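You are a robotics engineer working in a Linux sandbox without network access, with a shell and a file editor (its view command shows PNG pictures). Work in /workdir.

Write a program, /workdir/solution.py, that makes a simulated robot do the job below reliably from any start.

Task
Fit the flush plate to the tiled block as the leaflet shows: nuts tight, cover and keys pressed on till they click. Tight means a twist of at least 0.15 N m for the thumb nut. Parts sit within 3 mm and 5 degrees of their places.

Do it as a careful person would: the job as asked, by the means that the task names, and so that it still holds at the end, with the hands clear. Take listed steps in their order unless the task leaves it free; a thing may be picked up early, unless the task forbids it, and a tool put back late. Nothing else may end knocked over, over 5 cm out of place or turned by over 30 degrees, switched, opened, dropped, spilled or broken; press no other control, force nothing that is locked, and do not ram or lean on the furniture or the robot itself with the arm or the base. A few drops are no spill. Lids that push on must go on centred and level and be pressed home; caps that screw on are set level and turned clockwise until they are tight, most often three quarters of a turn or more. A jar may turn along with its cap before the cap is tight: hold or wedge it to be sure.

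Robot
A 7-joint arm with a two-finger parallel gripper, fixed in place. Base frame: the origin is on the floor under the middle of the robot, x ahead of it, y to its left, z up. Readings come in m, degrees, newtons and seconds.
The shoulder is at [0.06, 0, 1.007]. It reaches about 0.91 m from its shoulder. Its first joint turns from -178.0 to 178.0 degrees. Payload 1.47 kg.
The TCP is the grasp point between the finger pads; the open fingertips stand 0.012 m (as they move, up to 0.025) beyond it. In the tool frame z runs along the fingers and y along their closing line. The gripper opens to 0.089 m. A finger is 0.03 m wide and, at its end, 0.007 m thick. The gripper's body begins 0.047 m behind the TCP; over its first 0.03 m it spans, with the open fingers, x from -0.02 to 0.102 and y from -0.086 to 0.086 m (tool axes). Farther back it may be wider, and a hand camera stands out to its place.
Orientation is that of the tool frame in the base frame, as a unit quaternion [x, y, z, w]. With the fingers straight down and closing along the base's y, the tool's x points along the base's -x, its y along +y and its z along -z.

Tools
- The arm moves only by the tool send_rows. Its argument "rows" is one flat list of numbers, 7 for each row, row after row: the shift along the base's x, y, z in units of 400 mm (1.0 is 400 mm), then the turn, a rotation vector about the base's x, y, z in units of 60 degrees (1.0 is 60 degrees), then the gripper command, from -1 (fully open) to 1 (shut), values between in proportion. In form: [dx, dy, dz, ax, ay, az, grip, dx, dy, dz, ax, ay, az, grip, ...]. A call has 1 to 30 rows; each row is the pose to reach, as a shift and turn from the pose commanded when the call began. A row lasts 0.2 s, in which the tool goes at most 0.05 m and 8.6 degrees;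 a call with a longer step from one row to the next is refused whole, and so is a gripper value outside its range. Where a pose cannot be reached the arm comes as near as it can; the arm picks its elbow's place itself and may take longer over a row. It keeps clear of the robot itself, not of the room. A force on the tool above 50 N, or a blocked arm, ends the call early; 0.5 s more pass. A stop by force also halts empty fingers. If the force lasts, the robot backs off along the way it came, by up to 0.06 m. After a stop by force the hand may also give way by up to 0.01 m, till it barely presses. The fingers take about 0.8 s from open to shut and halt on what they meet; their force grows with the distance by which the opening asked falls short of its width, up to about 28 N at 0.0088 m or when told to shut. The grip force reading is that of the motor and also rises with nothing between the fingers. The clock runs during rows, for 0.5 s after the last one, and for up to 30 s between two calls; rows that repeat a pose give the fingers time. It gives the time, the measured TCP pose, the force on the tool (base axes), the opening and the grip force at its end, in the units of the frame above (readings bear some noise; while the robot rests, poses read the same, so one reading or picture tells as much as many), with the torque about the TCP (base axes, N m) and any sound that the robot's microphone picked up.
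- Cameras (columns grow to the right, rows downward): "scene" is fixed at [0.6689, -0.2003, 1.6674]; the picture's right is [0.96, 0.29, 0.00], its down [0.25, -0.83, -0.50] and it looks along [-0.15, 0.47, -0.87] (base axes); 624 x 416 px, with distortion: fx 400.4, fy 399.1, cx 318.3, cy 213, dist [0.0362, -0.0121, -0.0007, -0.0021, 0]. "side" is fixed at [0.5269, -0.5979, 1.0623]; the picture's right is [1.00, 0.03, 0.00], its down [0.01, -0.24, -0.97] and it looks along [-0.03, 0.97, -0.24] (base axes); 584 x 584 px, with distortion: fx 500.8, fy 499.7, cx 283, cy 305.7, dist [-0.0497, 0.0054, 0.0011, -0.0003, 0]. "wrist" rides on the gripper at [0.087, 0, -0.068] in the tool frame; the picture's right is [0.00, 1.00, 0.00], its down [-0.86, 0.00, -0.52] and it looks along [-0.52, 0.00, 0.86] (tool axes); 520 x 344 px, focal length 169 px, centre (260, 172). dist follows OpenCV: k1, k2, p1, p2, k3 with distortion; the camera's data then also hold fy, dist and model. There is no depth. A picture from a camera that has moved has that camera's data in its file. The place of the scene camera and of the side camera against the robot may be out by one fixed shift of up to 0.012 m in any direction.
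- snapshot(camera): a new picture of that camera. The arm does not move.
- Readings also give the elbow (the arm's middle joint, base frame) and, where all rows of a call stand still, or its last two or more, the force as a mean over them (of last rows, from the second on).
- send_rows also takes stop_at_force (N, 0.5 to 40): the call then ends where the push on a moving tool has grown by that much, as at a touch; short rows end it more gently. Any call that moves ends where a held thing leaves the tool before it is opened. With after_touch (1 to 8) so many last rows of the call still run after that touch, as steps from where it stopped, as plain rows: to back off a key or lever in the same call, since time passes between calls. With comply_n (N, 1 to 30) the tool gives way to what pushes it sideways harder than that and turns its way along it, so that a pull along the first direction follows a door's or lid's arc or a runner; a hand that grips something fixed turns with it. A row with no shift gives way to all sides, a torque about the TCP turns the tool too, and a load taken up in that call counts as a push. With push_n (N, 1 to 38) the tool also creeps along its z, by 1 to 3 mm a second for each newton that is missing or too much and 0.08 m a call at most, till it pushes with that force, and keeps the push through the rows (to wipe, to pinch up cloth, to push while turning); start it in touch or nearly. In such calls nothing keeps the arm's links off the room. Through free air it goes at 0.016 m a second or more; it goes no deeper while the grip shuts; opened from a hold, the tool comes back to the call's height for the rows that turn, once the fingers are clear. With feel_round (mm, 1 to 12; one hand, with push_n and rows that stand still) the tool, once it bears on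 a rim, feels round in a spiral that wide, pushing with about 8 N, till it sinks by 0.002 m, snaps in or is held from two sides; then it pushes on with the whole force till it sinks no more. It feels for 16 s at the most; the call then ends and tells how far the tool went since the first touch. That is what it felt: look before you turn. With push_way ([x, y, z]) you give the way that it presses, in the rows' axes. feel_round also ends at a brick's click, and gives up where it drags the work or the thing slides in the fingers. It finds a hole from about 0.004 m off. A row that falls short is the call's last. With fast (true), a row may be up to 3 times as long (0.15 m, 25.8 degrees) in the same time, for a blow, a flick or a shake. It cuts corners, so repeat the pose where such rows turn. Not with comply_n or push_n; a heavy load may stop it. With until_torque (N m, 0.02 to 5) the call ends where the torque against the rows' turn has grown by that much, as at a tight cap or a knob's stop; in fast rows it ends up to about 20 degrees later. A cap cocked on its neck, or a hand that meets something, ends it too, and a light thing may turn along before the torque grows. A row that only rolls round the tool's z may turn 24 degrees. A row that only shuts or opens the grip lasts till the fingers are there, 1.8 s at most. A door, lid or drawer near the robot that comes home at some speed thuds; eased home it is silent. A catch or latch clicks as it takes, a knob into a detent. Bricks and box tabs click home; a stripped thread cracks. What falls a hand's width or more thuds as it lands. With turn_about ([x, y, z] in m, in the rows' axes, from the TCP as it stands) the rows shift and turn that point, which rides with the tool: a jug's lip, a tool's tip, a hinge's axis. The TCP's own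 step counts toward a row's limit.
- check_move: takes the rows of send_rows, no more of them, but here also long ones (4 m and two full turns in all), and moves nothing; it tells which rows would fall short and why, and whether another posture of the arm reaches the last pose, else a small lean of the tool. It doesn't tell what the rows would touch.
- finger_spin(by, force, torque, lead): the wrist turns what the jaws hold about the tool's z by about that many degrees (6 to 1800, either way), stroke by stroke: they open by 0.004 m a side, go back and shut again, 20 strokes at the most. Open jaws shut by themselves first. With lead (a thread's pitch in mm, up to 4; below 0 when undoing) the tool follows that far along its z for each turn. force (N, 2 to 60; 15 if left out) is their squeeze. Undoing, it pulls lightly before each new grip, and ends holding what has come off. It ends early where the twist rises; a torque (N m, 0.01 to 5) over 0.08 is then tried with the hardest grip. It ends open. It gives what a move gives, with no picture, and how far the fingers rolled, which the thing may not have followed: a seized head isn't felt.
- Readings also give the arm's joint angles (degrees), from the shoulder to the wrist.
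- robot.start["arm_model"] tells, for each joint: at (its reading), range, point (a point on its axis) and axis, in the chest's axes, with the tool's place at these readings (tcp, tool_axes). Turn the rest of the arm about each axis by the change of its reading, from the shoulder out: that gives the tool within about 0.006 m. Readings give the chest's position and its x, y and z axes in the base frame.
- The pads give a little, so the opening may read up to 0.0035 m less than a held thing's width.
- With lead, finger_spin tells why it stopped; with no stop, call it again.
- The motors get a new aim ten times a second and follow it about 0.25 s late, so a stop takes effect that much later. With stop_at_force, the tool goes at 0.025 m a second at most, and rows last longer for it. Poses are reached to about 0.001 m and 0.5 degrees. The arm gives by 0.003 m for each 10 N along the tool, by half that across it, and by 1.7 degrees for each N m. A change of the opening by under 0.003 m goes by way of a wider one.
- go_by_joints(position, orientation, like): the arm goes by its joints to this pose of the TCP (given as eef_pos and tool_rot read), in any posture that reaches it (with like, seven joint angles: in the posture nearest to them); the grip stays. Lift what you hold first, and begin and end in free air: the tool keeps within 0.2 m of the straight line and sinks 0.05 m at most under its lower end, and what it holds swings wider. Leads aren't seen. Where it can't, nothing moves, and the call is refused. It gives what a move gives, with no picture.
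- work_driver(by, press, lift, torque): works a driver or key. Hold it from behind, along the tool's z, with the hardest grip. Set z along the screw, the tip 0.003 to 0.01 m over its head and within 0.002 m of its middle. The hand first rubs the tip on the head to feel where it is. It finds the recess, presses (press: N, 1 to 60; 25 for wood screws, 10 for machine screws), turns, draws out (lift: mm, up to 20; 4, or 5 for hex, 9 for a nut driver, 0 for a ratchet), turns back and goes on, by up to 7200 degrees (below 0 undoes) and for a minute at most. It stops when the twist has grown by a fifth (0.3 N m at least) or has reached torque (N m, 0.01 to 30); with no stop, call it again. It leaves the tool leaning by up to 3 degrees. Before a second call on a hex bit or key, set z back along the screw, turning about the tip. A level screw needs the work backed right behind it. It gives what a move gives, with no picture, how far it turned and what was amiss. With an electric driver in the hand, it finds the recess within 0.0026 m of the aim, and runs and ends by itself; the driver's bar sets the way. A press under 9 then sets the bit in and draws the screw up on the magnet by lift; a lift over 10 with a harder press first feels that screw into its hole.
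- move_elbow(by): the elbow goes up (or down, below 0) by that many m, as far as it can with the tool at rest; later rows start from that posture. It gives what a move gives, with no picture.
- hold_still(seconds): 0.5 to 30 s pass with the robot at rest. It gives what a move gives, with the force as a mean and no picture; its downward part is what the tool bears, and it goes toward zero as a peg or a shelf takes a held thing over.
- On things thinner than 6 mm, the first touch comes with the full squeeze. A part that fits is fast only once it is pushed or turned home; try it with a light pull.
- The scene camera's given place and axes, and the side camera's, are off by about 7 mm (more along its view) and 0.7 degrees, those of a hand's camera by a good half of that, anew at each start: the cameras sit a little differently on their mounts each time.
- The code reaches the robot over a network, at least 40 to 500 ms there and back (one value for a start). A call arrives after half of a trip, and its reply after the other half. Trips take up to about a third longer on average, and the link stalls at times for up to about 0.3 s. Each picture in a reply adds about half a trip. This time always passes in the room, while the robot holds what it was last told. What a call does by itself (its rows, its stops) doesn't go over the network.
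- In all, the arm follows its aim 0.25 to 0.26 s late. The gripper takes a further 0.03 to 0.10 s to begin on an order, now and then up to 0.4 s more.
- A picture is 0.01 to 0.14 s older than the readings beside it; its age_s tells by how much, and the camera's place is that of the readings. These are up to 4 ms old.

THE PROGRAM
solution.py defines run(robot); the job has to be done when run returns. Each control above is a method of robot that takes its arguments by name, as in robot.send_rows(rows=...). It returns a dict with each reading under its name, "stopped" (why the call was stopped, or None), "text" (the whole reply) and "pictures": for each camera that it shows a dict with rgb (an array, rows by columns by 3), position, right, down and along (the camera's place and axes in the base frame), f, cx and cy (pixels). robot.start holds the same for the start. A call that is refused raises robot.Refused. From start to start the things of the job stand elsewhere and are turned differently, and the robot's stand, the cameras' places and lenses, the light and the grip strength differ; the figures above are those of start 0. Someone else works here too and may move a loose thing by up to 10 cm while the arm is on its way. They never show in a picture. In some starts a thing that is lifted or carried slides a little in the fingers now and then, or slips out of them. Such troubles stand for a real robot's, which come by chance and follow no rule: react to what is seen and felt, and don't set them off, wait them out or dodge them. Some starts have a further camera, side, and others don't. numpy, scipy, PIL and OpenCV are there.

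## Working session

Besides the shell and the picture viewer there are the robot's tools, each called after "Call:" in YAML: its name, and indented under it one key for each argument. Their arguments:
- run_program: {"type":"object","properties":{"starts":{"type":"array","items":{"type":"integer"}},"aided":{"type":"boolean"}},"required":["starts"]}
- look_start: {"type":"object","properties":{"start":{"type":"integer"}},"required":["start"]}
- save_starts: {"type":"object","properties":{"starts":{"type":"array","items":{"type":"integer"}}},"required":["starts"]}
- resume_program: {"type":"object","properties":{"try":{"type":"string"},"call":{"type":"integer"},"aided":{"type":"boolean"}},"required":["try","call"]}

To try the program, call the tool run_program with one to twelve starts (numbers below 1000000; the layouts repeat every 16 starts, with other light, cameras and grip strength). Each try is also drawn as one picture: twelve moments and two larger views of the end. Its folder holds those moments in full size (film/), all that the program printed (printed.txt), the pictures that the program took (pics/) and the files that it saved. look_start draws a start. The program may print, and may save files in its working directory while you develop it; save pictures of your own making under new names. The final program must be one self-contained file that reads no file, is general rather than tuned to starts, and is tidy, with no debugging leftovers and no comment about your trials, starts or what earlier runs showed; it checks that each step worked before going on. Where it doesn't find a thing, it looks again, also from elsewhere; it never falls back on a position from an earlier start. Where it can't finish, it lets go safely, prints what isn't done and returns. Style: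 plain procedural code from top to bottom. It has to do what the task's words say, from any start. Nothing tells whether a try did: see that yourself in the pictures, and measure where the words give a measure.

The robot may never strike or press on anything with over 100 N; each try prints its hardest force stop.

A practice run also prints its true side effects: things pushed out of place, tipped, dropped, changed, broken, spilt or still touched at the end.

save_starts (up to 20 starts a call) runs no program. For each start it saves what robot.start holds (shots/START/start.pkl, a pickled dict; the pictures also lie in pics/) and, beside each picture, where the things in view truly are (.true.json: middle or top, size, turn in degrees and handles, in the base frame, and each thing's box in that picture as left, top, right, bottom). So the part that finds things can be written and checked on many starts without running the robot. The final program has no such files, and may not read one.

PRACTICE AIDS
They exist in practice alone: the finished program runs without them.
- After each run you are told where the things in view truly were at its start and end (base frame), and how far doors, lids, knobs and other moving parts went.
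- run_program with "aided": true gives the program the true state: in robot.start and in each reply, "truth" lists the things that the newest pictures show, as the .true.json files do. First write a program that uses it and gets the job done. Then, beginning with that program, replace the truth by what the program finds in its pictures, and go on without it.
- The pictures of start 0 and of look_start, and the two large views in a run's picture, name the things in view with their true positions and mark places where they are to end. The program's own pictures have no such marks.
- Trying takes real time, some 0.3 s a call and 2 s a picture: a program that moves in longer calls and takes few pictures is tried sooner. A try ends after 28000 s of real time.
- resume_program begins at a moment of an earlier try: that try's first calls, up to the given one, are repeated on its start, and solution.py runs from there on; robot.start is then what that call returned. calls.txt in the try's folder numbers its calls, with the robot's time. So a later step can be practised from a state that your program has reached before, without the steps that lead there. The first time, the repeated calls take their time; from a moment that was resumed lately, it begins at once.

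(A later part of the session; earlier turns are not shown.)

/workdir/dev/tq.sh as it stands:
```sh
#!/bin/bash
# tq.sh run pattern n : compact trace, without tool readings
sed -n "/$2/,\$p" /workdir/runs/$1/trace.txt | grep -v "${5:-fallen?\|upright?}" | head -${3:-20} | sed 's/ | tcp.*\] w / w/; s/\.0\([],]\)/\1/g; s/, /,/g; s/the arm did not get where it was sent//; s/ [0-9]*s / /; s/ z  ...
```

Call:
run_program:
  starts: [88,77,76,78,79,67]
  aided: true

```text
start 88: the program ran to its end; ended at 1053 s after 405 calls; force stops 0; side effects: none; picture: runs/028_start88/film.png
truly, at the start (base frame, m): rocker middle [0.373, 0.231, 0.748], turned 99.0 degrees; push rod middle [0.608, -0.001, 0.747], turned 66.0 degrees; rocker middle [0.401, 0.39, 0.754], turned 170.0 degrees; push rod middle [0.442, -0.248, 0.753], turned 151.0 degrees; guide plate middle [0.41, 0.522, 0.754], turned -89.0 degrees; mounting frame middle [0.554, 0.465, 0.753], turned -89.0 degrees; thumb nut middle [0.582, -0.353, 0.745], turned -10.0 degrees; thumb nut middle [0.451, -0.378, 0.745], turned 65.0 degrees; cover plate middle [0.575, -0.151, 0.758], turned -90.0 degrees; large flush key middle [0.384, 0.155, 0.748], turned 170.0 degrees; small flush key middle [0.39, 0.038, 0.748], turned -164.0 degrees; tiled block middle [0.54, 0.145, 0.769], turned -90.0 degrees; key board middle [0.515, -0.151, 0.758], turned -90.0 degrees
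truly, at the end (base frame, m): rocker middle [0.55, 0.171, 0.768], turned -90.0 degrees; push rod middle [0.539, 0.171, 0.779], turned 116.0 degrees; rocker middle [0.551, 0.119, 0.768], turned -90.0 degrees; push rod middle [0.54, 0.12, 0.779], turned -179.0 degrees; guide plate middle [0.539, 0.145, 0.789], turned 90.0 degrees; mounting frame middle [0.539, 0.146, 0.793], turned -90.0 degrees; thumb nut middle [0.54, 0.227, 0.795], turned -2.0 degrees; thumb nut middle [0.54, 0.063, 0.795], turned 73.0 degrees; cover plate middle [0.54, 0.145, 0.798], turned -90.0 degrees; large flush key middle [0.54, 0.174, 0.808], turned -90.0 degrees; small flush key middle [0.54, 0.117, 0.808], turned -90.0 degrees; tiled block middle [0.54, 0.145, 0.769], turned -90.0 degrees; key board middle [0.515, -0.151, 0.758], turned -90.0 degrees; flush plate leaflet middle [0.84, 0.145, 0.873], turned -90.0 degrees; rocker board middle [0.492, 0.465, 0.744], turned -89.0 degrees
0 ['The flush plate is fitted.\n'] [(0, 'the arm did not get where it was sent (s'), (0, 'the arm did not get where it was sent (s'), (2, 'the fingers did not close on the guide p'), (6, 'the red rod is not where it was'), (6, 'the fingers did not close on the red rod'), (6, 'the fingers did not close on the red rod')]

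start 77: the program ran to its end; ended at 1185 s after 495 calls; force stops 0; side effects: none; picture: runs/028_start77/film.png
truly, at the start (base frame, m): rocker middle [0.333, 0.458, 0.754], turned 74.0 degrees; push rod middle [0.694, 0.323, 0.752], turned -128.0 degrees; rocker middle [0.168, 0.464, 0.748], turned 61.0 degrees; push rod middle [0.564, 0.22, 0.747], turned 130.0 degrees; guide plate middle [0.217, 0.565, 0.754], turned -42.0 degrees; mounting frame middle [0.357, 0.632, 0.753], turned -42.0 degrees; thumb nut middle [0.737, -0.063, 0.745], turned 134.0 degrees; thumb nut middle [0.887, 0.069, 0.745], turned -102.0 degrees; cover plate middle [0.764, 0.198, 0.758], turned -45.0 degrees; large flush key middle [0.36, 0.334, 0.748], turned 147.0 degrees; small flush key middle [0.653, 0.104, 0.754], turned -45.0 degrees; tiled block middle [0.527, 0.378, 0.769], turned -45.0 degrees
truly, at the end (base frame, m): rocker middle [0.516, 0.405, 0.768], turned -45.0 degrees; push rod middle [0.509, 0.396, 0.779], turned 129.0 degrees; rocker middle [0.553, 0.368, 0.768], turned -46.0 degrees; push rod middle [0.545, 0.36, 0.779], turned 31.0 degrees; guide plate middle [0.527, 0.378, 0.789], turned -45.0 degrees; mounting frame middle [0.528, 0.378, 0.793], turned 135.0 degrees; thumb nut middle [0.585, 0.32, 0.795], turned -172.0 degrees; thumb nut middle [0.469, 0.436, 0.795], turned -105.0 degrees; cover plate middle [0.527, 0.378, 0.798], turned -45.0 degrees; large flush key middle [0.362, 0.27, 0.748], turned -178.0 degrees; small flush key middle [0.653, 0.104, 0.754], turned -45.0 degrees; tiled block middle [0.527, 0.378, 0.769], turned -45.0 degrees; key board middle [0.721, 0.156, 0.758], turned -45.0 degrees; flush plate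 leaflet middle [0.742, 0.588, 0.873], turned -51.0 degrees; rocker board middle [0.315, 0.586, 0.744], turned -42.0 degrees
0 ['Stopped: the fingers met something beside the large key. Not done: large key, small key.\n'] [(9, 'the arm did not get where it was sent (s'), (9, 'there is no way to grip the large key'), (9, 'there is no way to grip the large key'), (9, 'there is no way to grip the large key'), (9, 'the large key was not found'), (9, 'there is no way to grip the large key'), (9, 'the large key was not found'), (9, 'the large key was not found'), (9, 'the large key was not found'), (9, 'the fingers met something beside the lar')]

start 76: the program ran to its end; ended at 1087 s after 444 calls; force stops 0; side effects: none; picture: runs/028_start76/film.png
truly, at the start (base frame, m): rocker middle [0.263, 0.318, 0.748], turned 170.0 degrees; push rod middle [0.783, 0.067, 0.747], turned 92.0 degrees; rocker middle [0.076, 0.478, 0.748], turned 33.0 degrees; push rod middle [0.751, 0.023, 0.747], turned 89.0 degrees; guide plate middle [0.156, 0.56, 0.754], turned -44.0 degrees; mounting frame middle [0.297, 0.621, 0.753], turned -44.0 degrees; thumb nut middle [0.719, 0.013, 0.745], turned -77.0 degrees; thumb nut middle [0.414, 0.139, 0.745], turned -120.0 degrees; cover plate middle [0.693, 0.198, 0.758], turned -45.0 degrees; large flush key middle [0.382, 0.225, 0.748], turned 169.0 degrees; small flush key middle [0.532, 0.032, 0.748], turned 36.0 degrees; key board middle [0.651, 0.156, 0.758], turned -45.0 degrees
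truly, at the end (base frame, m): rocker middle [0.446, 0.404, 0.768], turned -45.0 degrees; push rod middle [0.438, 0.398, 0.779], turned -55.0 degrees; rocker middle [0.482, 0.367, 0.768], turned -45.0 degrees; push rod middle [0.474, 0.36, 0.779], turned 146.0 degrees; guide plate middle [0.456, 0.378, 0.789], turned -45.0 degrees; mounting frame middle [0.456, 0.379, 0.793], turned 135.0 degrees; thumb nut middle [0.514, 0.32, 0.795], turned 74.0 degrees; thumb nut middle [0.398, 0.436, 0.795], turned -130.0 degrees; cover plate middle [0.456, 0.378, 0.798], turned -45.0 degrees; large flush key middle [0.436, 0.399, 0.808], turned 134.0 degrees; small flush key middle [0.476, 0.358, 0.808], turned -45.0 degrees; tiled block middle [0.456, 0.378, 0.769], turned -45.0 degrees; rocker board middle [0.254, 0.577, 0.744], turned -44.0 degrees; flush plate leaflet middle [0.598, 0.661, 0.873], turned -50.0 degrees; key board middle [0.648, 0.16, 0.758], turned -46.0 degrees
truly, parts that move: teal mailer front wall turns from 90 (shut) to 0 (open) degrees: 0 at the start, 0 to 0 on the way, 0 at the end; teal mailer right front ear turns from 90 (shut) to 0 (open) degrees: -0 at the start, -0 to -0 on the way, -0 at the end; teal mailer left front ear turns from 90 (shut) to 0 (open) degrees: -0 at the start, -0 to -0 on the way, -0 at the end
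0 ['Stopped: five times: there is no way to grip the large key. Not done: the last check.\n'] [(5, 'the fingers did not close on the nut'), (5, 'the fingers did not close on the nut'), (5, 'the fingers did not close on the nut'), (5, 'the fingers did not close on the nut'), (5, 'the nut is not where it was'), (11, 'there is no way to grip the large key'), (11, 'there is no way to grip the large key'), (11, 'there is no way to grip the large key'), (11, 'there is no way to grip the large key'), (11, 'there is no way to grip the large key')]

start 78: the program ran to its end; ended at 1224 s after 578 calls; force stops 0; side effects: none; picture: runs/028_start78/film.png
truly, at the start (base frame, m): rocker middle [0.328, -0.185, 0.748], turned -158.0 degrees; push rod middle [0.305, -0.585, 0.747], turned -143.0 degrees; rocker middle [0.346, 0.045, 0.754], turned 73.0 degrees; push rod middle [0.427, -0.52, 0.753], turned 151.0 degrees; guide plate middle [0.355, 0.15, 0.754], turned -85.0 degrees; mounting frame middle [0.502, 0.104, 0.753], turned -85.0 degrees; thumb nut middle [0.363, -0.649, 0.745], turned 113.0 degrees; thumb nut middle [0.518, -0.693, 0.745], turned -49.0 degrees; cover plate middle [0.53, -0.5, 0.758], turned -90.0 degrees; large flush key middle [0.385, -0.412, 0.754], turned -90.0 degrees; small flush key middle [0.315, -0.275, 0.748], turned 94.0 degrees; tiled block middle [0.49, -0.205, 0.769], turned -90.0 degrees; rocker board middle [0.44, 0.099, 0.744], turned -85.0 degrees
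truly, at the end (base frame, m): rocker middle [0.501, -0.178, 0.768], turned -90.0 degrees; push rod middle [0.49, -0.179, 0.779], turned 82.0 degrees; rocker middle [0.5, -0.23, 0.768], turned -90.0 degrees; push rod middle [0.489, -0.23, 0.779], turned 156.0 degrees; guide plate middle [0.49, -0.204, 0.789], turned -90.0 degrees; mounting frame middle [0.489, -0.206, 0.793], turned 90.0 degrees; thumb nut middle [0.49, -0.123, 0.795], turned 170.0 degrees; thumb nut middle [0.49, -0.287, 0.795], turned -54.0 degrees; cover plate middle [0.49, -0.205, 0.798], turned -90.0 degrees; large flush key middle [0.49, -0.176, 0.808], turned -90.0 degrees; small flush key middle [0.526, 0.014, 0.754], turned 47.0 degrees; rocker board middle [0.44, 0.099, 0.744], turned -85.0 degrees; tiled block middle [0.49, -0.205, 0.769], turned -90.0 degrees; flush plate leaflet middle [0.79, -0.228, 0.873], turned -83.0 degrees; fingertip towel middle [0.63, 0.361, 0.763], its own corners [[0.686, 0.345, 0.743], [0.642, 0.258, 0.743], [0.577, 0.272, 0.743], [0.708, 0.395, 0.743]], 27% lying open
0 ['Stopped: the small key does not sit in its place. Not done: the last check.\n'] [(10, 'the fingers did not close on the small k')]

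start 79: the program ran to its end; ended at 908 s after 353 calls; force stops 0; side effects: none; picture: runs/028_start79/film.png
truly, at the start (base frame, m): rocker middle [0.288, 0.229, 0.748], turned 157.0 degrees; push rod middle [0.561, 0.102, 0.753], turned -83.0 degrees; rocker middle [0.187, 0.377, 0.754], turned -177.0 degrees; push rod middle [0.45, 0.013, 0.747], turned -103.0 degrees; guide plate middle [0.108, 0.479, 0.754], turned -41.0 degrees; mounting frame middle [0.246, 0.549, 0.753], turned -41.0 degrees; thumb nut middle [0.513, 0.11, 0.751], turned 71.0 degrees; thumb nut middle [0.554, -0.069, 0.745], turned 15.0 degrees; cover plate middle [0.702, 0.133, 0.758], turned -46.0 degrees; large flush key middle [0.821, -0.035, 0.748], turned -65.0 degrees; small flush key middle [0.735, -0.145, 0.748], turned -48.0 degrees; tiled block middle [0.456, 0.308, 0.769], turned -45.0 degrees; key board middle [0.659, 0.091, 0.758], turned -46.0 degrees
truly, at the end (base frame, m): rocker middle [0.446, 0.333, 0.768], turned -45.0 degrees; push rod middle [0.438, 0.326, 0.779], turned 36.0 degrees; rocker middle [0.482, 0.296, 0.768], turned -45.0 degrees; push rod middle [0.475, 0.29, 0.779], turned -121.0 degrees; guide plate middle [0.456, 0.307, 0.789], turned -45.0 degrees; mounting frame middle [0.456, 0.308, 0.793], turned 135.0 degrees; thumb nut middle [0.398, 0.366, 0.795], turned 120.0 degrees; thumb nut middle [0.514, 0.25, 0.795], turned 9.0 degrees; cover plate middle [0.456, 0.308, 0.798], turned -45.0 degrees; large flush key middle [0.435, 0.328, 0.808], turned -45.0 degrees; small flush key middle [0.476, 0.288, 0.808], turned -45.0 degrees; tiled block middle [0.456, 0.308, 0.769], turned -45.0 degrees; key board middle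 [0.659, 0.091, 0.758], turned -46.0 degrees; flush plate leaflet middle [0.705, 0.482, 0.873], turned -44.0 degrees; rocker board middle [0.205, 0.502, 0.744], turned -41.0 degrees
0 ['The flush plate is fitted.\n'] [(2, 'the guide plate is not where it was')]

start 67: the program ran to its end; ended at 946 s after 424 calls; force stops 0; side effects: none; picture: runs/028_start67/film.png
truly, at the start (base frame, m): rocker middle [0.264, 0.457, 0.754], turned 128.0 degrees; push rod middle [0.71, 0.008, 0.747], turned -40.0 degrees; rocker middle [0.306, 0.333, 0.748], turned -91.0 degrees; push rod middle [0.777, 0.004, 0.747], turned 149.0 degrees; guide plate middle [0.161, 0.602, 0.754], turned -47.0 degrees; mounting frame middle [0.305, 0.658, 0.753], turned -47.0 degrees; thumb nut middle [0.442, 0.188, 0.745], turned -89.0 degrees; thumb nut middle [0.565, 0.074, 0.745], turned -118.0 degrees; cover plate middle [0.728, 0.233, 0.758], turned -45.0 degrees; large flush key middle [0.564, 0.193, 0.754], turned -45.0 degrees; small flush key middle [0.624, 0.109, 0.754], turned 87.0 degrees; tiled block middle [0.491, 0.414, 0.769], turned -45.0 degrees; key board middle [0.686, 0.191, 0.758], turned -45.0 degrees
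truly, at the end (base frame, m): rocker middle [0.518, 0.402, 0.768], turned -45.0 degrees; push rod middle [0.473, 0.432, 0.779], turned 43.0 degrees; rocker middle [0.481, 0.44, 0.768], turned -45.0 degrees; push rod middle [0.51, 0.396, 0.779], turned -131.0 degrees; guide plate middle [0.491, 0.414, 0.789], turned -45.0 degrees; mounting frame middle [0.491, 0.414, 0.793], turned 135.0 degrees; thumb nut middle [0.433, 0.472, 0.795], turned -99.0 degrees; thumb nut middle [0.549, 0.356, 0.795], turned -124.0 degrees; cover plate middle [0.491, 0.414, 0.798], turned -45.0 degrees; large flush key middle [0.471, 0.434, 0.808], turned 135.0 degrees; small flush key middle [0.247, 0.482, 0.754], turned 113.0 degrees; rocker board middle [0.26, 0.615, 0.744], turned -47.0 degrees; tiled block middle [0.491, 0.414, 0.769], turned -45.0 degrees
0 ['Stopped: the small key does not sit in its place. Not done: small key.\n'] [(2, 'the guide plate is not where it was')]
```

```bash
cd /workdir/dev; ./tq.sh 028_start67 "STEP 9" 70 200
```

```text
#270 STEP 9 large key 0 w89.0  
#272 locate large key [206.7,-104.7,-24.1] [0.1,-0,-0] 2 1.0 w89.0  
#274 refit large key [207,-104.7,-24.2] [0.1,1.1,-0.5] 0.95 w76.0  
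   truth large flush key [207.5,-104.7,-31.7] yaw 0.0 tilt 0
#274 plan True 13.85 64 6 [0.1,0,-0] [0,0,-6] [-29.1,-0,30] [180,0,0] w76.0  
#277 down [207,-104.7,-10.3] [0.1,0,180] w76.0  
#279 hold q 0.85 shift [0.7,-0.1,-0] turn [0.1,-0.3,-0.1] TRUE [0.6,0.1,-0.4] tilt 0 w63.9  
#282 hold q 0.96 shift [-0.8,-0.1,0.8] turn [0.1,0.3,-0.1] TRUE [-0.1,-0,-1] tilt 0 w63.9  
#285 lowered [-29.1,-0.2,31.9] [-179.9,0.1,-0] w63.9 stopped in row 4: the force on the tool  
   HEARD 291 send_rows snap
#292 pressed 6 w0.0  
#296 measured large key [-29.1,-0.2,29.3] [0.4,-0,2.7] 0.94 off 0.18 -0.67 2.74 w88.8  
   truth large flush key [-28.7,-0.2,22.3] yaw -180.0 tilt 0
#296 STEP 10 small key 0 w88.8  
#298 locate small key [310.2,-121.8,-24.1] [-48.2,-0,0] 2 1.0 w88.8  
#301 refit small key [310,-121.6,-23.5] [-48.3,0.4,0.5] 0.99 w48.8  
   truth small flush key [309.4,-121.6,-31.7] yaw 132.0 tilt 0
#301 plan False 70.62 37 6 [41.7,0,-0] [0,-1,-11] [-219.4,-124.6,-22.2] [-21.3,0,0] w48.8  
#304 down [309.3,-122.2,-10.3] [41.7,0,180] w48.8  
#308 set down [-218.7,-124.7,-23.5] [-21.3,-0.1,-0.1] w36.7 stopped in row 6: the force on the tool  
#313 locate small key [-219.4,-124.8,-22.1] [-21.3,0,-0] 2 0.99 w88.4  
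#315 refit small key [-219.2,-124.6,-23.6] [-21.3,0.3,-0.1] 0.97 w48.2  
   truth small flush key [-218.8,-125.5,-31.7] yaw 159.0 tilt 0
#315 plan False 70.84 37 6 [68.7,0,-0] [0,-1,-11] [-219.4,-124.6,-22.2] [-21.3,0,0] w48.2  
#319 down [-219.5,-125.6,-10.5] [68.7,0,180] w48.2  
#320 set down [-219.9,-124.4,-23.6] [-21.4,0.1,0] w37.1  
#325 locate small key [-220.3,-124.3,-22.1] [-21.1,0,-0] 2 0.99 w88.5  
#327 refit small key [-220,-124.2,-23.4] [-21,-0,0] 0.94 w48.4  
   truth small flush key [-220.3,-124.1,-31.7] yaw 159.0 tilt 0
#327 plan False 70.84 37 6 [69,0,-0] [0,-1,-11] [-219.4,-124.6,-22.2] [-21.3,0,0] w48.4  
#331 down [-220.3,-125.1,-10.2] [69,0,180] w48.4  
#332 set down [-220.1,-124.1,-23.4] [-21.1,0,-0] w37.1  
#337 block again [0.2,0.3,0] [-0.2,0,0] 0.96 w89.0  
#339 locate small key [-220.2,-124.1,-22.1] [-21.2,0,-0] 2 0.99 w89.0  
#341 refit small key [-220.4,-123.9,-23.4] [-21.3,0.6,0.7] 0.98 w48.7  
   truth small flush key [-220.2,-124.1,-31.7] yaw 159.0 tilt 0
#341 plan False 70.84 37 6 [68.7,-0,-0] [0,-1,-11] [-219.4,-124.6,-22.2] [-21.3,0,0] w48.7  
#345 down [-220.7,-124.8,-10.2] [68.7,0,180] w48.7  
#346 set down [-219.6,-124.2,-23.4] [-21.4,-0.2,0.1] w37.1  
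#351 locate small key [-220.2,-124.4,-22.1] [-21.3,0,-0] 2 0.99 w88.8  
#353 refit small key [-219.8,-124.3,-24] [-21.5,0.2,-0] 0.95 w49.0  
   truth small flush key [-219.5,-124.8,-31.7] yaw 158.0 tilt 0
#353 plan False 70.84 37 6 [68.5,0,-0] [0,-1,-11] [-219.4,-124.6,-22.2] [-21.3,0,0] w49.0  
#357 down [-220.1,-125.2,-10.8] [68.5,0,180] w49.0  
#358 set down [-219.9,-124.2,-24] [-21.4,0,-0.1] w36.7  
#363 locate small key [-220.2,-124.3,-22.1] [-21.5,0,-0] 2 0.99 w88.8  
#365 refit small key [-220.1,-124.1,-23.8] [-21.7,0.2,-0.3] 0.97 w48.6  
   truth small flush key [-219.5,-124.8,-31.7] yaw 158.0 tilt 0
#365 plan False 70.85 37 6 [68.3,0,-0] [0,-1,-11] [-219.4,-124.6,-22.2] [-21.3,0,0] w48.6  
#369 down [-220.5,-125,-10.7] [68.3,0,-180] w48.6  
#370 set down [-220.3,-124,-23.8] [-21.4,-0.2,0.1] w37.0  
#375 block again [-0.2,0.1,0] [-0.1,0,0] 0.95 w89.1  
#377 locate small key [-220.5,-124.1,-22.1] [-21.5,0,-0] 2 1.0 w89.1  
#379 refit small key [-220.5,-123.9,-23.6] [-21.6,0.2,0] 1.0 w48.9  
   truth small flush key [-220.2,-124.1,-31.7] yaw 158.0 tilt 0
#379 plan False 70.84 37 6 [68.4,-0,-0] [0,-1,-11] [-219.4,-124.6,-22.2] [-21.3,0,0] w48.9  
#383 down [-220.8,-124.8,-10.4] [68.4,0,180] w48.9  
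#384 set down [-220.1,-124,-23.6] [-21.4,-0,0.1] w36.7  
#389 locate small key [-220.4,-124,-22.1] [-21.6,0,-0] 2 0.99 w88.7  
#391 refit small key [-220.4,-123.8,-23.7] [-21.7,0.4,-0] 0.99 w49.0  
   truth small flush key [-220.2,-124.1,-31.7] yaw 158.0 tilt 0
#391 plan False 70.85 37 6 [68.3,-0,-0] [0,-1,-11] [-219.4,-124.6,-22.2] [-21.3,0,0] w49.0  
#395 down [-220.8,-124.7,-10.5] [68.3,0,180] w49.0  
#396 set down [-220.1,-123.9,-23.7] [-21.5,-0.1,-0] w37.0  
#401 locate small key [-220.6,-123.9,-22.2] [-21.7,-0,-0] 2 0.99 w88.6  
#403 refit small key [-220.6,-123.7,-23.5] [-21.9,0.1,-0] 0.92 w48.8  
   truth small flush key [-220.2,-124.1,-31.7] yaw 158.0 tilt 0
#403 plan False 70.85 37 6 [68.1,0,-0] [0,-1,-11] [-219.4,-124.6,-22.2] [-21.3,0,0] w48.8  
#406 down [-221,-124.7,-10.3] [68.1,0,180] w48.8  
#407 set down [-220.2,-123.9,-23.5] [-21.8,0,-0.1] w36.9  
```

```bash
cd /workdir/dev; ./tq.sh 028_start76 "STEP 9" 40 200; echo; ./tq.sh 028_start78 "STEP 9" 50 200
```

```text
#351 STEP 9 large key 0 w88.9  
#353 locate large key [56.3,-160.2,-29.7] [34,0.1,-0] 2 1.0 w88.9  
#355 refit large key [56.3,-160.4,-29.5] [34.1,0.2,0.6] 1.0 w62.8  
   truth large flush key [56.4,-160.8,-37.5] yaw -145.8 tilt 0
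#355 plan True 10.14 51 6 [124.1,0,-0] [0,-0,-6] [-29.3,-0.1,30] [-0.1,0,0] w62.8  
#358 down [56.3,-160.4,-13] [124.1,0,180] w62.8  
#360 hold q 1.0 shift [-0.9,-0.1,0.5] turn [-0.1,0.5,0.1] TRUE [-0.4,-0.2,-0.1] tilt 0 w50.9  
#363 hold q 0.88 shift [-0.4,-0.1,0.2] turn [-0.1,1,0.2] TRUE [-0.8,-0,0.5] tilt 0 w50.9  
#365 lowered [-29,0.5,30.6] [-0.3,0,-0] w50.9 stopped in row 4: the force on the tool  
   HEARD 371 send_rows snap
#372 pressed 6 w0.0  
#376 measured large key [-29.1,-0.2,29.4] [-0.3,0.8,1.2] 0.84 off 0.24 -0.59 1.46 w88.9  
   truth large flush key [-29,0.2,22.5] yaw 179.2 tilt 0
#376 STEP 10 small key 0 w88.9  
#378 locate small key [299.8,-189.6,-29.9] [80.7,0,-0] 2 1.0 w88.9  
#380 refit small key [299.8,-189.6,-29.8] [81.1,1.3,-0.2] 0.99 w76.0  
   truth small flush key [299.1,-190.4,-37.5] yaw 81.2 tilt 0
#380 plan True 10.48 64 6 [81.1,0,-0] [0,0,-6] [27.9,-0.2,30] [-0.1,0,0] w76.0  
#383 down [299.8,-189.6,-15.8] [81.1,0,180] w76.0  
#385 hold q 0.83 shift [0.2,-0,0.2] turn [-0,-2.2,0] TRUE [-0.9,0.4,-0.2] tilt 0 w63.9  
#388 hold q 0.92 shift [-0.5,-0.1,-0] turn [0.1,1.6,-0.1] TRUE [-0.9,0.8,-0.5] tilt 0 w63.9  
#390 lowered [28,0.4,31.4] [0,0,0] w63.9 stopped in row 4: the force on the tool  
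   HEARD 396 send_rows snap
#397 pressed 6 w0.0  
#401 measured small key [27.7,-0.1,29.7] [0.2,1.3,1.7] 0.93 off 0.26 -0.29 2.09 w88.7  
   truth small flush key [28.3,-0.3,22.5] yaw 0.2 tilt 0
#408 measured cover [-0.4,0.4,25.1] [-0.1,0.1,-0.2] 0.64 off 0.28 1.33 0.16 w88.7  
   truth cover plate [0,-0.4,12.5] yaw 0.2 tilt 0
#413 measured large key [-29,-0.3,27.8] [-0.2,0,0.9] 0.89 off 0.8 -2.21 0.93 w88.7  
   truth large flush key [-29,0.2,22.5] yaw 179.2 tilt 0
#413 STEP 11 large key 0 w88.7  
#415 locate large key [-29,0.1,27.7] [-0.2,0,0.9] 1 0.78 w88.7  
#418 measured large key [-29.2,-0.3,27.7] [-0.1,-0.7,1.3] 0.92 off 0.67 -2.31 1.49 w88.7  
   truth large flush key [-29,0.2,22.5] yaw 179.2 tilt 0
#420 locate large key [-29.3,0.1,27.6] [-0,-0.7,1.3] 1 0.88 w88.7  
#420 TROUBLE there is no way to grip the large key w88.7  
   truth large flush key [-29,0.2,22.5] yaw 179.2 tilt 0
#425 locate large key [-29,-0.1,27.6] [0,-0.7,1.2] 1 0.89 w88.7  
#425 TROUBLE there is no way to grip the large key w88.7  
   truth large flush key [-29,0.2,22.5] yaw 179.2 tilt 0

#367 STEP 9 large key 0 w89.0  
#369 locate large key [206.9,-104.7,-23.9] [-0,-0,0] 2 1.0 w89.0  
#371 refit large key [207.4,-104.6,-23.9] [0,0.9,-0.1] 0.88 w75.6  
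   truth large flush key [207.9,-103.3,-33] yaw 0.0 tilt 0
#371 plan True 10.0 64 6 [0,0,-0] [0,0,-6] [-29.2,-0.3,30] [0.2,0,0] w75.6  
#374 down [207.4,-104.6,-10] [0,0,180] w75.6  
#376 hold q 0.81 shift [-0.5,-0.2,-0.9] turn [0.1,-0.3,-0.1] TRUE [-1.3,-2.1,0.6] tilt 0 w64.1  
#379 hold q 0.94 shift [-1.4,-0.3,-1] turn [-0,2,0] TRUE [-0.7,-1.6,0.2] tilt 0 w64.1  
#379 SLID 1.7 w64.1  
#381 lowered [-29.8,0.8,40.4] [0.2,-0.1,0.3] w64.1 stopped in row 3: the force on the tool  
#383 hold q 0.96 shift [-0.6,-0.1,0.6] turn [-0,-0.3,-0] TRUE [0.4,-1.6,1.4] tilt 2 w64.1  
#386 lowered [-29.4,0.9,40.6] [0.2,-0.1,-0.2] w64.1 stopped in row 3: the force on the tool  
   HEARD 387 send_rows snap
#387 felt [-30.5,1.7,31] [0.1,-0.7,0.1] 0]] heard: snap stopped in row 2: it sank and bears again,or is held from two sides; the commanded pose is now the measured one w64.1 stopped in row 2: it sank 
#393 measured large key [-29.2,-0.3,30.3] [0.6,-2.1,0.9] 0.82 off 0.03 0.28 2.24 w89.0  
   truth large flush key [-28.1,1.5,21] yaw 0.0 tilt 0
#393 STEP 10 small key 0 w89.0  
#397 locate small key [70.1,-174.6,-29.8] [3.9,0,-0] 2 0.89 w89.0  
#399 refit small key [70.6,-174.5,-30.2] [3.7,1.9,-0.4] 0.94 w76.1  
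   truth small flush key [71,-173.5,-39] yaw -176.0 tilt 0
#399 plan True 9.83 64 6 [3.7,0,-0] [0,0,-6] [28,-0.1,30] [0.2,0,0] w76.1  
#402 down [70.6,-174.5,-16.2] [3.7,0,180] w76.1  
#403 TROUBLE the fingers did not close on the small key w0.0  
   truth small flush key [71,-173.5,-39] yaw -176.0 tilt 0
#408 locate small key None 0 0.2 w88.8  
#412 fallen [-28.8,-166.4,-29] [2.4,5.7,-0.8] w88.8  
   truth small flush key [-29,-165.5,-39] yaw -178.0 tilt 0
#414 locate small key [-28.9,-166.3,-29] [2.3,5.7,-0.8] 2 0.96 w88.8  
#416 refit small key [-29.4,-166.5,-28.6] [2.5,2.7,0.4] 0.89 w49.0  
   truth small flush key [-29,-165.5,-39] yaw -178.0 tilt 0
#416 plan True 10.87 37 6 [92.5,0,-0] [0,-0,-6] [28,-0.1,30] [0.2,0,0] w49.0  
#420 down [-29.4,-166.5,-10.4] [92.5,0,-180] w49.0  
#422 hold q 0.94 shift [-0.6,-0.3,-0.8] turn [-0,1.1,-0.2] TRUE [0.3,0.3,2] tilt 0 w37.4  
#425 hold q 0.88 shift [-0.2,-0.3,-1] turn [-0,1.7,0] TRUE [-0.7,0.5,2.3] tilt 0 w37.4  
#425 SLID 0.95 w37.4  
   HEARD 428 send_rows snap
#428 lowered [28.5,0.7,32.4] [0.2,0.3,0.7] w37.4 stopped in row 4: the force on the tool  snap
#434 measured small key [27.9,-0.6,29.8] [0.5,0.6,-0.2] 0.92 off 0.47 -0.18 0.63 w89.0  
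   truth small flush key [29,1.6,21] yaw -180.0 tilt 0
#439 measured cover [-0,-0.3,25.1] [0.2,0.1,-0.1] 0.69 off 0.9 1.34 0.14 w89.0  
   truth cover plate [0.9,1.6,11] yaw 0.0 tilt 0
#444 measured large key [-29.1,-0.7,28.5] [0.5,-0.3,1.2] 0.9 off 0.31 -1.45 1.23 w89.0  
   truth large flush key [-28.1,1.6,21] yaw 0.0 tilt 0
#449 measured small key [27.8,-0.6,27.8] [0.6,-0.6,-0] 0.93 off 0.59 -2.15 0.63 w89.0  
   truth small flush key [28.9,1.7,21] yaw -180.0 tilt 0
#449 STEP 11 small key 0 w89.0  
#453 locate small key [27.8,-0.1,27.8] [0.6,-0.6,-0] 1 0.91 w89.0  
#456 measured small key [28,-0.4,27.5] [0.7,-1.6,-0.3] 0.99 off 0.33 -2.47 1.58 w89.0  
   truth small flush key [28.9,1.7,21.1] yaw -180.0 tilt 0
#460 locate small key [27.9,-0,27.5] [0.6,-1.6,-0.3] 1 0.97 w89.0  
```

```bash
cd /workdir/dev; ./tq.sh 028_start77 "STEP 9" 60 200; grep -h "measured cover" /workdir/runs/028*/trace.txt | cut -c1-110
```

```text
#288 STEP 9 large key 0 w88.9  
#290 locate large key [-86.9,-149.4,-29.7] [11.7,0,0] 2 0.98 w88.9  
#293 refit large key [-86.9,-149.3,-29.6] [11.8,-0.5,0.4] 0.98 w62.8  
   truth large flush key [-86.6,-149.5,-38.2] yaw -168.0 tilt 0
#293 plan True 9.72 51 6 [101.8,0,-0] [0,-0,-6] [-29.1,0.1,30] [-0.1,0,0] w62.8  
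#297 down [-86.9,-149.3,-13.1] [101.8,0,180] w62.8  
#299 hold q 0.97 shift [0.7,0,-0.4] turn [0,0.3,-0] TRUE [-0.3,0.1,0.5] tilt 0 w51.2  
#301 TROUBLE  (stopped in row 7: the held thing left the tool; the commanded pose is now the measured one) w0.1 stopped in row 7: the held thing left th 
   truth large flush key [-86.6,-149.5,-38.2] yaw -168.0 tilt 0
#305 locate large key [-30.7,2.3,14.1] [0.3,0,0] 2 0.16 w88.7  
#305 TROUBLE there is no way to grip the large key w88.7  
   truth large flush key [-39.9,-193.3,-38.2] yaw -133.0 tilt 180
#310 locate large key [-30.9,1.9,14.1] [-0.1,0,0] 1 0.57 w88.7  
#310 TROUBLE there is no way to grip the large key w88.7  
   truth large flush key [-40,-193.3,-38.2] yaw -133.0 tilt 180
#315 block again [0.1,0.1,-0] [-0.1,0,0] 0.96 w88.7  
#319 locate large key [-30.8,2,14.1] [-0.1,0,0] 1 0.56 w88.7  
#319 TROUBLE there is no way to grip the large key w88.7  
   truth large flush key [-40,-193.3,-38.2] yaw -133.0 tilt 180
#324 locate large key None 0 0.49 w88.7  
#328 fallen None w88.7  
   truth large flush key [-40,-193.3,-38.2] yaw -133.0 tilt 180
survey: board [-296.5,-3.3,-37]; board [294.9,-19.7,-37.1]; holder [380.1,-64.9,-10.2]; rocker [26.1,10.8,-10.4]; rocker [-26.8,10.8,-10.6]; guide plate [0.1,-0.7,-1.8]; frame [0.8,0.7,3.8]; nut [81.5
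#356 fallen None w88.7  
   truth large flush key [-40,-193.3,-38.2] yaw -133.0 tilt 180
#356 TROUBLE the large key was not found w88.7  
   truth large flush key [-40,-193.3,-38.2] yaw -133.0 tilt 180
survey: board [-296.5,-3.3,-37]; board [294.9,-19.7,-37.1]; holder [380.1,-64.9,-10.2]; rocker [26.1,10.8,-10.4]; rocker [-26.8,10.8,-10.6]; guide plate [0.1,-0.7,-1.8]; frame [0.8,0.7,3.8]; nut [81.5
#369 locate large key [-26.5,2.2,14.3] [0.4,0,0] 1 0.33 w88.7  
#369 TROUBLE there is no way to grip the large key w88.7  
   truth large flush key [-40,-193.3,-38.2] yaw -133.0 tilt 180
#374 block again [0.2,-0.1,0] [-0.1,0,0] 0.95 w88.7  
#376 locate large key None 0 0.53 w88.7  
#380 fallen [-29.1,0.1,23.7] [-0.2,-3,-1.7] w88.7  
   truth large flush key [-40,-193.2,-38.2] yaw -133.0 tilt 180
#382 locate large key None 0 0.64 w88.7  
survey: board [-296.5,-3.3,-37]; board [294.9,-19.7,-37.1]; holder [380.1,-64.9,-10.2]; rocker [26.1,10.8,-10.4]; rocker [-26.8,10.8,-10.6]; guide plate [0.1,-0.7,-1.8]; frame [0.8,0.7,3.8]; nut [81.5
#408 fallen None w88.7  
   truth large flush key [-40,-193.2,-38.2] yaw -133.0 tilt 180
#408 TROUBLE the large key was not found w88.7  
   truth large flush key [-40,-193.2,-38.2] yaw -133.0 tilt 180
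survey: board [-296.5,-3.3,-37]; board [294.9,-19.7,-37.1]; holder [380.1,-64.9,-10.2]; rocker [26.1,10.8,-10.4]; rocker [-26.8,10.8,-10.6]; guide plate [0.1,-0.7,-1.8]; frame [0.8,0.7,3.8]; nut [81.5
#437 fallen None w88.7  
   truth large flush key [-40,-193.2,-38.2] yaw -133.0 tilt 180
#437 TROUBLE the large key was not found w88.7  
   truth large flush key [-40,-193.2,-38.2] yaw -133.0 tilt 180
survey: board [-296.5,-3.3,-37]; board [294.9,-19.7,-37.1]; holder [380.1,-64.9,-10.2]; rocker [26.1,10.8,-10.4]; rocker [-26.8,10.8,-10.6]; guide plate [0.1,-0.7,-1.8]; frame [0.8,0.7,3.8]; nut [81.5
#452 locate large key None 0 0.34 w88.7  
#456 fallen None w88.7  
   truth large flush key [-40,-193.2,-38.2] yaw -133.0 tilt 180
#456 TROUBLE the large key was not found w88.7  
   truth large flush key [-40,-193.2,-38.2] yaw -133.0 tilt 180
survey: board [-296.5,-3.3,-37]; board [294.9,-19.7,-37.1]; holder [380.1,-64.9,-10.2]; rocker [26.1,10.8,-10.4]; rocker [-26.8,10.8,-10.6]; guide plate [0.1,-0.7,-1.8]; frame [0.8,0.7,3.8]; nut [81.5
#485 fallen [21,-0,24.5] [-0.3,0,-0.6] w88.7  
   truth large flush key [-40,-193.2,-38.2] yaw -133.0 tilt 180
#487 locate large key [21.2,-0.3,24.5] [-0.1,0,-0.6] 1 0.66 w88.7  
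#489 refit large key [21.2,-0.7,23.7] [0.1,0.7,-0.5] 0.63 w76.1  
#489 plan False 88.99 64 2.5 [-180,36,-0] [13.3,0,4.6] [-222.2,-100.2,-22.2] [-72.1,0,0] w76.1  
#493 down [46.3,-0.6,44.4] [-180,-36,180] w68.6 stopped in row 1: the force on the tool  
#493 TROUBLE the fingers met something beside the large key w68.6 stopped in row 1: the force on the tool  
#270 700s measured cover [-0.1, -0.0, 24.5] [-0.0, -0.7, 0.1] 0.89 off 0.49 0.72 0.7 | tcp [17.4, -23.1, 77.5]
#351 960s measured cover [-0.3, -0.2, 23.6] [-0.1, 0.0, 0.2] 0.93 off 0.73 -0.22 0.23 | tcp [18.7, -22.1, 78.1
#408 1029s measured cover [-0.4, 0.4, 25.1] [-0.1, 0.1, -0.2] 0.64 off 0.28 1.33 0.16 | tcp [18.1, -22.5, 77.5
#288 759s measured cover [-0.1, 0.0, 23.3] [-0.1, 0.2, -0.1] 0.91 off 1.1 -0.47 0.22 | tcp [17.8, -22.9, 78.6]
#367 905s measured cover [-0.2, -0.2, 23.5] [0.2, 0.0, -0.1] 0.88 off 1.09 -0.28 0.13 | tcp [7.8, -29.8, 77.3]
#439 996s measured cover [-0.0, -0.3, 25.1] [0.2, 0.1, -0.1] 0.69 off 0.9 1.34 0.14 | tcp [7.6, -29.3, 78.0] F
#271 784s measured cover [-0.2, 0.1, 23.7] [0.2, -0.0, -0.1] 0.94 off 0.39 -0.09 0.12 | tcp [15.5, -24.2, 78.4
#341 892s measured cover [-0.2, -0.4, 25.4] [0.0, -0.7, 0.6] 0.8 off 0.7 1.58 0.88 | tcp [16.1, -25.1, 77.8] F
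#334 958s measured cover [0.1, -0.2, 23.5] [-0.3, 0.1, -0.2] 0.91 off 0.68 -0.26 0.16 | tcp [24.2, -15.3, 78.1
#393 1037s measured cover [0.4, -0.1, 25.3] [-0.3, -0.0, -0.0] 0.7 off 0.94 1.47 0.02 | tcp [23.5, -16.6, 77.1
```

```bash
cd /workdir/dev; ./tq.sh 028_start76 "STEP 5" 62 170 "truth\|fallen?" | grep -v "^#[0-9]* spun"; ./tq.sh 028_start76 "STEP 5" 40 170 | grep truth | uniq
```

```text
#133 STEP 5 nut 0 w88.8  
#135 locate nut [444,-70.5,-35] [44.7,0,0] 2 0.72 w88.8  
#137 refit nut [444,-70.4,-35.1] [44.7,-0.7,0.5] 0.6 w32.7  
#137 plan False 33.85 25 4 [74.7,-0,15] [0.8,0.6,-4] [-232,-102.6,-27.2] [71.5,0,0] w32.7  
#141 down [450.4,-71.1,-15] [74.7,0,-165] w32.7  
#142 TROUBLE the fingers did not close on the nut w0.2  
#147 locate nut [437.5,-68.1,-35] [44.7,0,0] 1 0.2 w88.5  
#149 refit nut [437.6,-67.9,-34.7] [44.7,-0.9,0.4] 0.7 w29.6  
#149 plan False 31.68 24 6 [29.7,18,-0] [7.1,-1.9,0.7] [-232,-102.6,-27.2] [116.5,0,0] w29.6  
#154 down [437.3,-68.1,-10.3] [29.7,-18,180] w35.8  
#155 TROUBLE the fingers did not close on the nut w0.1 stopped in row 1: the held thing left th 
#160 locate nut [447.3,-74.9,-35] [44.7,0,0] 1 0.4 w88.4  
#162 refit nut [447.1,-75,-34.5] [44.7,0.5,0.9] 0.76 w32.4  
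#162 plan False 31.46 23 6 [134.7,36,-0] [-0,4.4,3.8] [-232,-102.6,-27.2] [26.5,0,0] w32.4  
#166 down [454.3,-82.3,-10.5] [134.7,-36,180] w34.4  
#167 TROUBLE the fingers did not close on the nut w0.1  
#172 block again [0.3,0.2,0] [-0,0,0] 0.97 w88.4  
#176 locate nut [441.7,-66.4,-35] [44.7,0,0] 1 0.33 w88.4  
#178 refit nut [441.7,-66.3,-34.4] [44.7,-0.8,-0.3] 0.81 w37.1  
#178 plan False 34.72 25 6 [44.7,0,15] [4,0.1,-4] [-232,-102.6,-27.2] [116.5,0,0] w37.1  
#182 down [449,-68,-14.3] [44.7,0,-165] w37.1  
#183 TROUBLE the fingers did not close on the nut w0.0  
#188 locate nut [437.1,-58.7,-35] [44.7,0,0] 1 0.3 w88.6  
#190 refit nut [437.1,-58.8,-34.2] [44.7,0.6,0.9] 0.62 w35.4  
#190 plan False 32.78 24 6 [179.7,18,-0] [-6,6,-2.7] [-232,-102.6,-27.2] [-18.5,0,0] w35.4  
#198 down [436.3,-58.8,-13.2] [179.7,-18,180] w35.4  
#203 set down [-230.1,-103.2,-28.3] [-18.6,-0.1,0.2] w24.2 stopped in row 7: the force on the tool  
#208 locate nut [-230.8,-102.3,-29.3] [44.7,0,0] 1 0.6 w88.9  
#212 refit nut [-230.8,-102.4,-27.7] [44.7,-0.1,0.1] 0.0 w35.9  
#212 TROUBLE the nut is not where it was w35.9  
#217 block again [-0.1,0.2,-0] [-0,0,0] 1.0 w88.7  
#219 locate nut [-180.1,-108.3,-29.3] [44.7,0,0] 1 0.0 w88.7  
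#221 locate nut [-180.3,-108.5,-29.3] [44.7,0,0] 1 0.6 w88.7  
#223 refit nut [-180.4,-108.6,-28.2] [44.7,-0.5,-0.2] 0.62 w36.1  
#223 plan True 8.58 24 6 [179.7,0,-0] [0,0,-9] [82,0,21] [-60,0,0] w36.1  
#227 down [-180.4,-108.6,-12.3] [179.7,0,180] w36.1  
#229 hold q 0.76 shift [-0.1,-0.1,1.1] turn [0,1.1,-0] TRUE [0.1,-0,-0.1] tilt 0 w22.6  
#232 hold q 1.0 shift [-0.2,0,0.9] turn [0,2.1,-0] TRUE [0.3,0.4,0.4] tilt 0 w22.6  
#235 lowered [81.7,0.2,21.8] [-59.8,-0.1,-0.1] w22.6 stopped in row 2: the force on the tool  
#243 measured nut [81.7,0.5,15.2] [0,-0.6,-0.2] 0.67 off 0.58 0.24 0.59 w88.6  
#243 STEP 6 red rod 0 w88.6  
#245 locate red rod [442,0.8,-39] [-37.9,0,-4] 5 1.0 w88.6  
#247 refit red rod [442,0.8,-39] [-37.9,0,-1.9] 1.0 w88.6  
#249 refit red rod [442.2,0.7,-39] [-37.2,0,-2.5] 1.0 w26.4  
#249 plan False 33.24 14 6 [-37.2,0,-0] [-0,-0,3.5] [-232,-102.6,-31.2] [161.5,0,0] w26.4  
#253 down [442.2,0.7,-10.5] [-37.2,0,180] w26.4  
#258 set down [-232,-101.3,-32.8] [161.4,-0.1,0.1] w13.8 stopped in row 6: the force on the tool  
#263 locate red rod [-230.7,-98.3,-33.4] [160.6,0,-1.6] 5 0.84 w88.9  
#265 refit red rod [-230.4,-98.5,-33.3] [160.6,0,1.4] 0.96 w88.9  
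#268 refit red rod [-230.5,-98.6,-33.3] [161.4,0,-1.1] 0.97 w26.2  
#268 plan True 16.77 14 6 [71.4,-18,-0] [-0,1.7,-0.9] [-26.6,-0.1,23] [96.7,0,-90] w26.2  
#271 down [-228.6,-92.9,-10.4] [71.4,18,180] w26.2  
#277 lowered [-26.3,0.3,21.4] [96.5,0.2,-90] 0 0 w13.7  
#284 measured red rod [-26.8,0.8,6.4] [-162.9,0,-89.9] 0.81 off 0.89 -0.56 0.13 w88.6  
#284 STEP 7 blue rod 0 w88.6  
#286 locate blue rod [455.6,-50,-39.1] [-38,0,-2] 5 0.67 w88.6  
#288 refit blue rod [455.6,-49.9,-39] [-37.7,0,-0.3] 0.96 w88.6  
#292 refit blue rod [455.8,-50.2,-39] [-38.4,0,3.1] 0.92 w21.5  
   truth thumb nut [444.3,-71.1,-40.5] yaw -31.8 tilt 0
   truth thumb nut [-82,-0.7,9.5] yaw -85.8 tilt 0
   truth thumb nut [437.2,-68.3,-40.6] yaw -31.8 tilt 0
   truth thumb nut [-82,-0.7,9.4] yaw -85.8 tilt 0
   truth thumb nut [447.2,-75.4,-40.6] yaw -53.8 tilt 0
   truth thumb nut [-82,-0.7,9.4] yaw -85.8 tilt 0
   truth thumb nut [441.5,-66.9,-40.5] yaw -46.8 tilt 0
   truth thumb nut [-82,-0.7,9.5] yaw -85.8 tilt 0
   truth thumb nut [436.5,-59.1,-40.6] yaw -40.8 tilt 0
```

```bash
cd /workdir/dev; ./tq.sh 028_start88 "STEP 6" 48 170
```

```text
#185 STEP 6 red rod 0 w88.9  
#187 locate red rod [139.3,55.5,-39] [-27.1,0,-1] 5 0.91 w88.9  
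#189 refit red rod [138.9,56.2,-39] [-30.6,0,5.5] 0.95 w88.9  
   truth push rod [146.1,68.6,-38.9] yaw 156.1 tilt 91
#193 refit red rod [138.9,56.2,-39] [-30.6,0,5.5] 0 w11.1  
   truth push rod [146.1,68.6,-38.9] yaw 156.1 tilt 91
#193 TROUBLE the red rod is not where it was w11.1  
   truth push rod [146.1,68.6,-38.9] yaw 156.1 tilt 91
   truth push rod [393.4,-96.9,-32.9] yaw -118.9 tilt 91
#198 locate red rod [138.7,56,-39.1] [-30.1,0,5.5] 5 0.98 w88.6  
#200 refit red rod [138.7,56.4,-39] [-30.7,0,4.1] 0.98 w88.6  
   truth push rod [146.1,68.6,-38.9] yaw 156.1 tilt 91
#202 plan False 44.92 17 6 [180,0,-0] [7.8,5.2,3.5] [-228.3,-147.7,-31.2] [-86.5,0,0] w29.1  
#205 down [148.1,56.9,-10.5] [180,0,180] w29.1  
#206 TROUBLE the fingers did not close on the red rod w0.0  
   truth push rod [146.1,68.6,-38.9] yaw 156.1 tilt 91
   truth push rod [393.4,-96.9,-32.9] yaw -118.9 tilt 91
#211 locate red rod [138.2,54.5,-39] [-29.9,0,-0] 5 0.93 w88.7  
#213 refit red rod [138.6,54.2,-39] [-28.2,0,2.8] 0.93 w88.7  
   truth push rod [145.1,66.6,-38.9] yaw 158.1 tilt 91
#217 refit red rod [138.6,54.3,-39] [-28.2,0,2.4] 0.93 w28.7  
   truth push rod [145.1,66.6,-38.9] yaw 158.1 tilt 91
#217 plan False 45.42 17 6 [-0,0,-0] [8.7,5.2,3.5] [-228.3,-147.7,-31.2] [-176.5,0,0] w28.7  
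#220 down [148.7,54.8,-10.5] [0,0,180] w28.7  
#221 TROUBLE the fingers did not close on the red rod w0.2  
   truth push rod [145.1,66.6,-38.9] yaw 158.1 tilt 91
   truth push rod [393.4,-96.9,-32.9] yaw -118.9 tilt 91
#226 block again [-0,-0.3,-0] [-0,0,0] 0.97 w88.7  
#228 locate red rod [138.5,54.4,-39] [-27.3,0,-0] 5 0.96 w88.7  
#230 refit red rod [138.7,54.4,-39] [-26.5,0,3.2] 0.95 w88.7  
   truth push rod [145.1,67.6,-38.9] yaw 159.1 tilt 91
#232 refit red rod [138.8,54.6,-39] [-26.6,0,2.7] 0.95 w52.9  
   truth push rod [145.1,67.6,-38.9] yaw 159.1 tilt 91
#232 plan False 49.05 41 6 [-11.6,0,-0] [13,16.1,1.6] [-228.3,-147.7,-31.2] [-176.5,0,0] w52.9  
#236 down [157.6,63.1,-13.6] [-11.6,0,180] w52.9  
#241 set down [-227.8,-147.5,-32.4] [-176.6,-0.1,0.1] w14.2 stopped in row 7: the force on the tool  
#246 locate red rod [-225.3,-159.9,-33.3] [-170.8,0,-2.1] 4 0.42 w89.1  
#248 refit red rod [-225.1,-159.6,-33.3] [-171.3,0,0.6] 1.0 w89.1  
   truth push rod [-223.4,-173.1,-32.9] yaw 14.1 tilt 91
#250 refit red rod [-225.4,-159.7,-33.3] [-170.6,0,-0.5] 0.99 w26.1  
   truth push rod [-223.4,-173.1,-32.9] yaw 14.1 tilt 91
#250 plan True 18.06 14 6 [99.4,-18,-0] [-0,1.7,-0.9] [-26.5,-0.2,27] [114.8,0,-90] w26.1  
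#254 down [-226.4,-153.8,-10.4] [99.4,18,180] w26.1  
#260 lowered [-26.2,-0.1,25.4] [114.6,-0.1,-90] 0 0 w13.9  
#267 measured red rod [-26.4,-0.7,6.7] [-133.8,0,-89.9] 0.83 off 0.5 -0.27 0.12 w89.0  
   truth push rod [-26.8,-0.8,-6.9] yaw -153.9 tilt 0
#267 STEP 7 blue rod 0 w89.0  
#269 locate blue rod [381.2,-90.7,-33.2] [-119.1,0,1] 5 1.0 w89.0  
```

```bash
cd /workdir/dev; grep -c INJECTED /workdir/runs/025*/trace.txt | tr '\n' ' ' | sed 's/.workdir.runs.//g; s/.trace.txt//g'; echo; for d in /workdir/runs/02[3-8]*; do grep "truth" $d/trace.txt | grep -v "push rod" | sed -n 's/.*truth \(.*\) \[.*\] yaw .* tilt \([0-9]*\) .*/\1 \2/p' | awk -v d=$(basename $d) '$NF>8{print d, $0}' | sort | uniq | tr '\n' ';'; done; echo; for d in /workdir/runs/02[3-8]*; do grep -h "held thing left\|slipped out" $d/trace.txt | grep TROUBLE | sed "s/.*\(stopped in row [0-9]*\).*tcp \(\[[^]]*\]\).*/$(basename $d) \1 \2/" | cut -c1-90; done
```

```text
025_start48:5 025_start49:6 025_start51:8 025_start54:8 025_start55:7 025_start56:6 025_start59:8 025_start60:9 025_start61:3 025_start62:7 
025_start48 mounting frame 11;025_start51 cover plate 12;025_start51 guide plate 18;025_start51 mounting frame 12;025_start54 rocker 10;025_start54 rocker 11;025_start55 cover plate 20;025_start55 mounting frame 20;025_start59 cover plate 16;025_start60 cover plate 12;025_start60 guide plate 9;025_start60 mounting frame 16;025_start61 large flush key 31;025_start61 large flush key 32;025_start62 cover plate 16;025_start62 small flush key 35;028_start77 large flush key 180;028_start88 rocker 12;
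023_start20 stopped in row 7 [-208.6, -68.6, 60.0]
024_start35 stopped in row 7 [-240.9, -67.1, 59.2]
024_start45 stopped in row 12 [2.5, 1.8, 38.9]
024_start46 stopped in row 6 [-66.4, 4.6, 77.7]
024_start47 stopped in row 3 [-315.9, -25.5, 38.0]
025_start60 stopped in row 3 [-28.6, -0.2, 68.4]
025_start61 stopped in row 20 [-219.4, -106.4, 10.7]
025_start61 stopped in row 1 [-219.6, -106.4, 10.6]
#155 425s TROUBLE the fingers did not close on the nut | tcp [438.7, -69.5, -7.0] F [-0.8,
028_start77 stopped in row 7 [-28.8, -8.3, 71.1]
028_start88 stopped in row 27 [-25.9, -1.3, 25.6]
028_start88 stopped in row 1 [-25.9, -1.3, 25.5]
```

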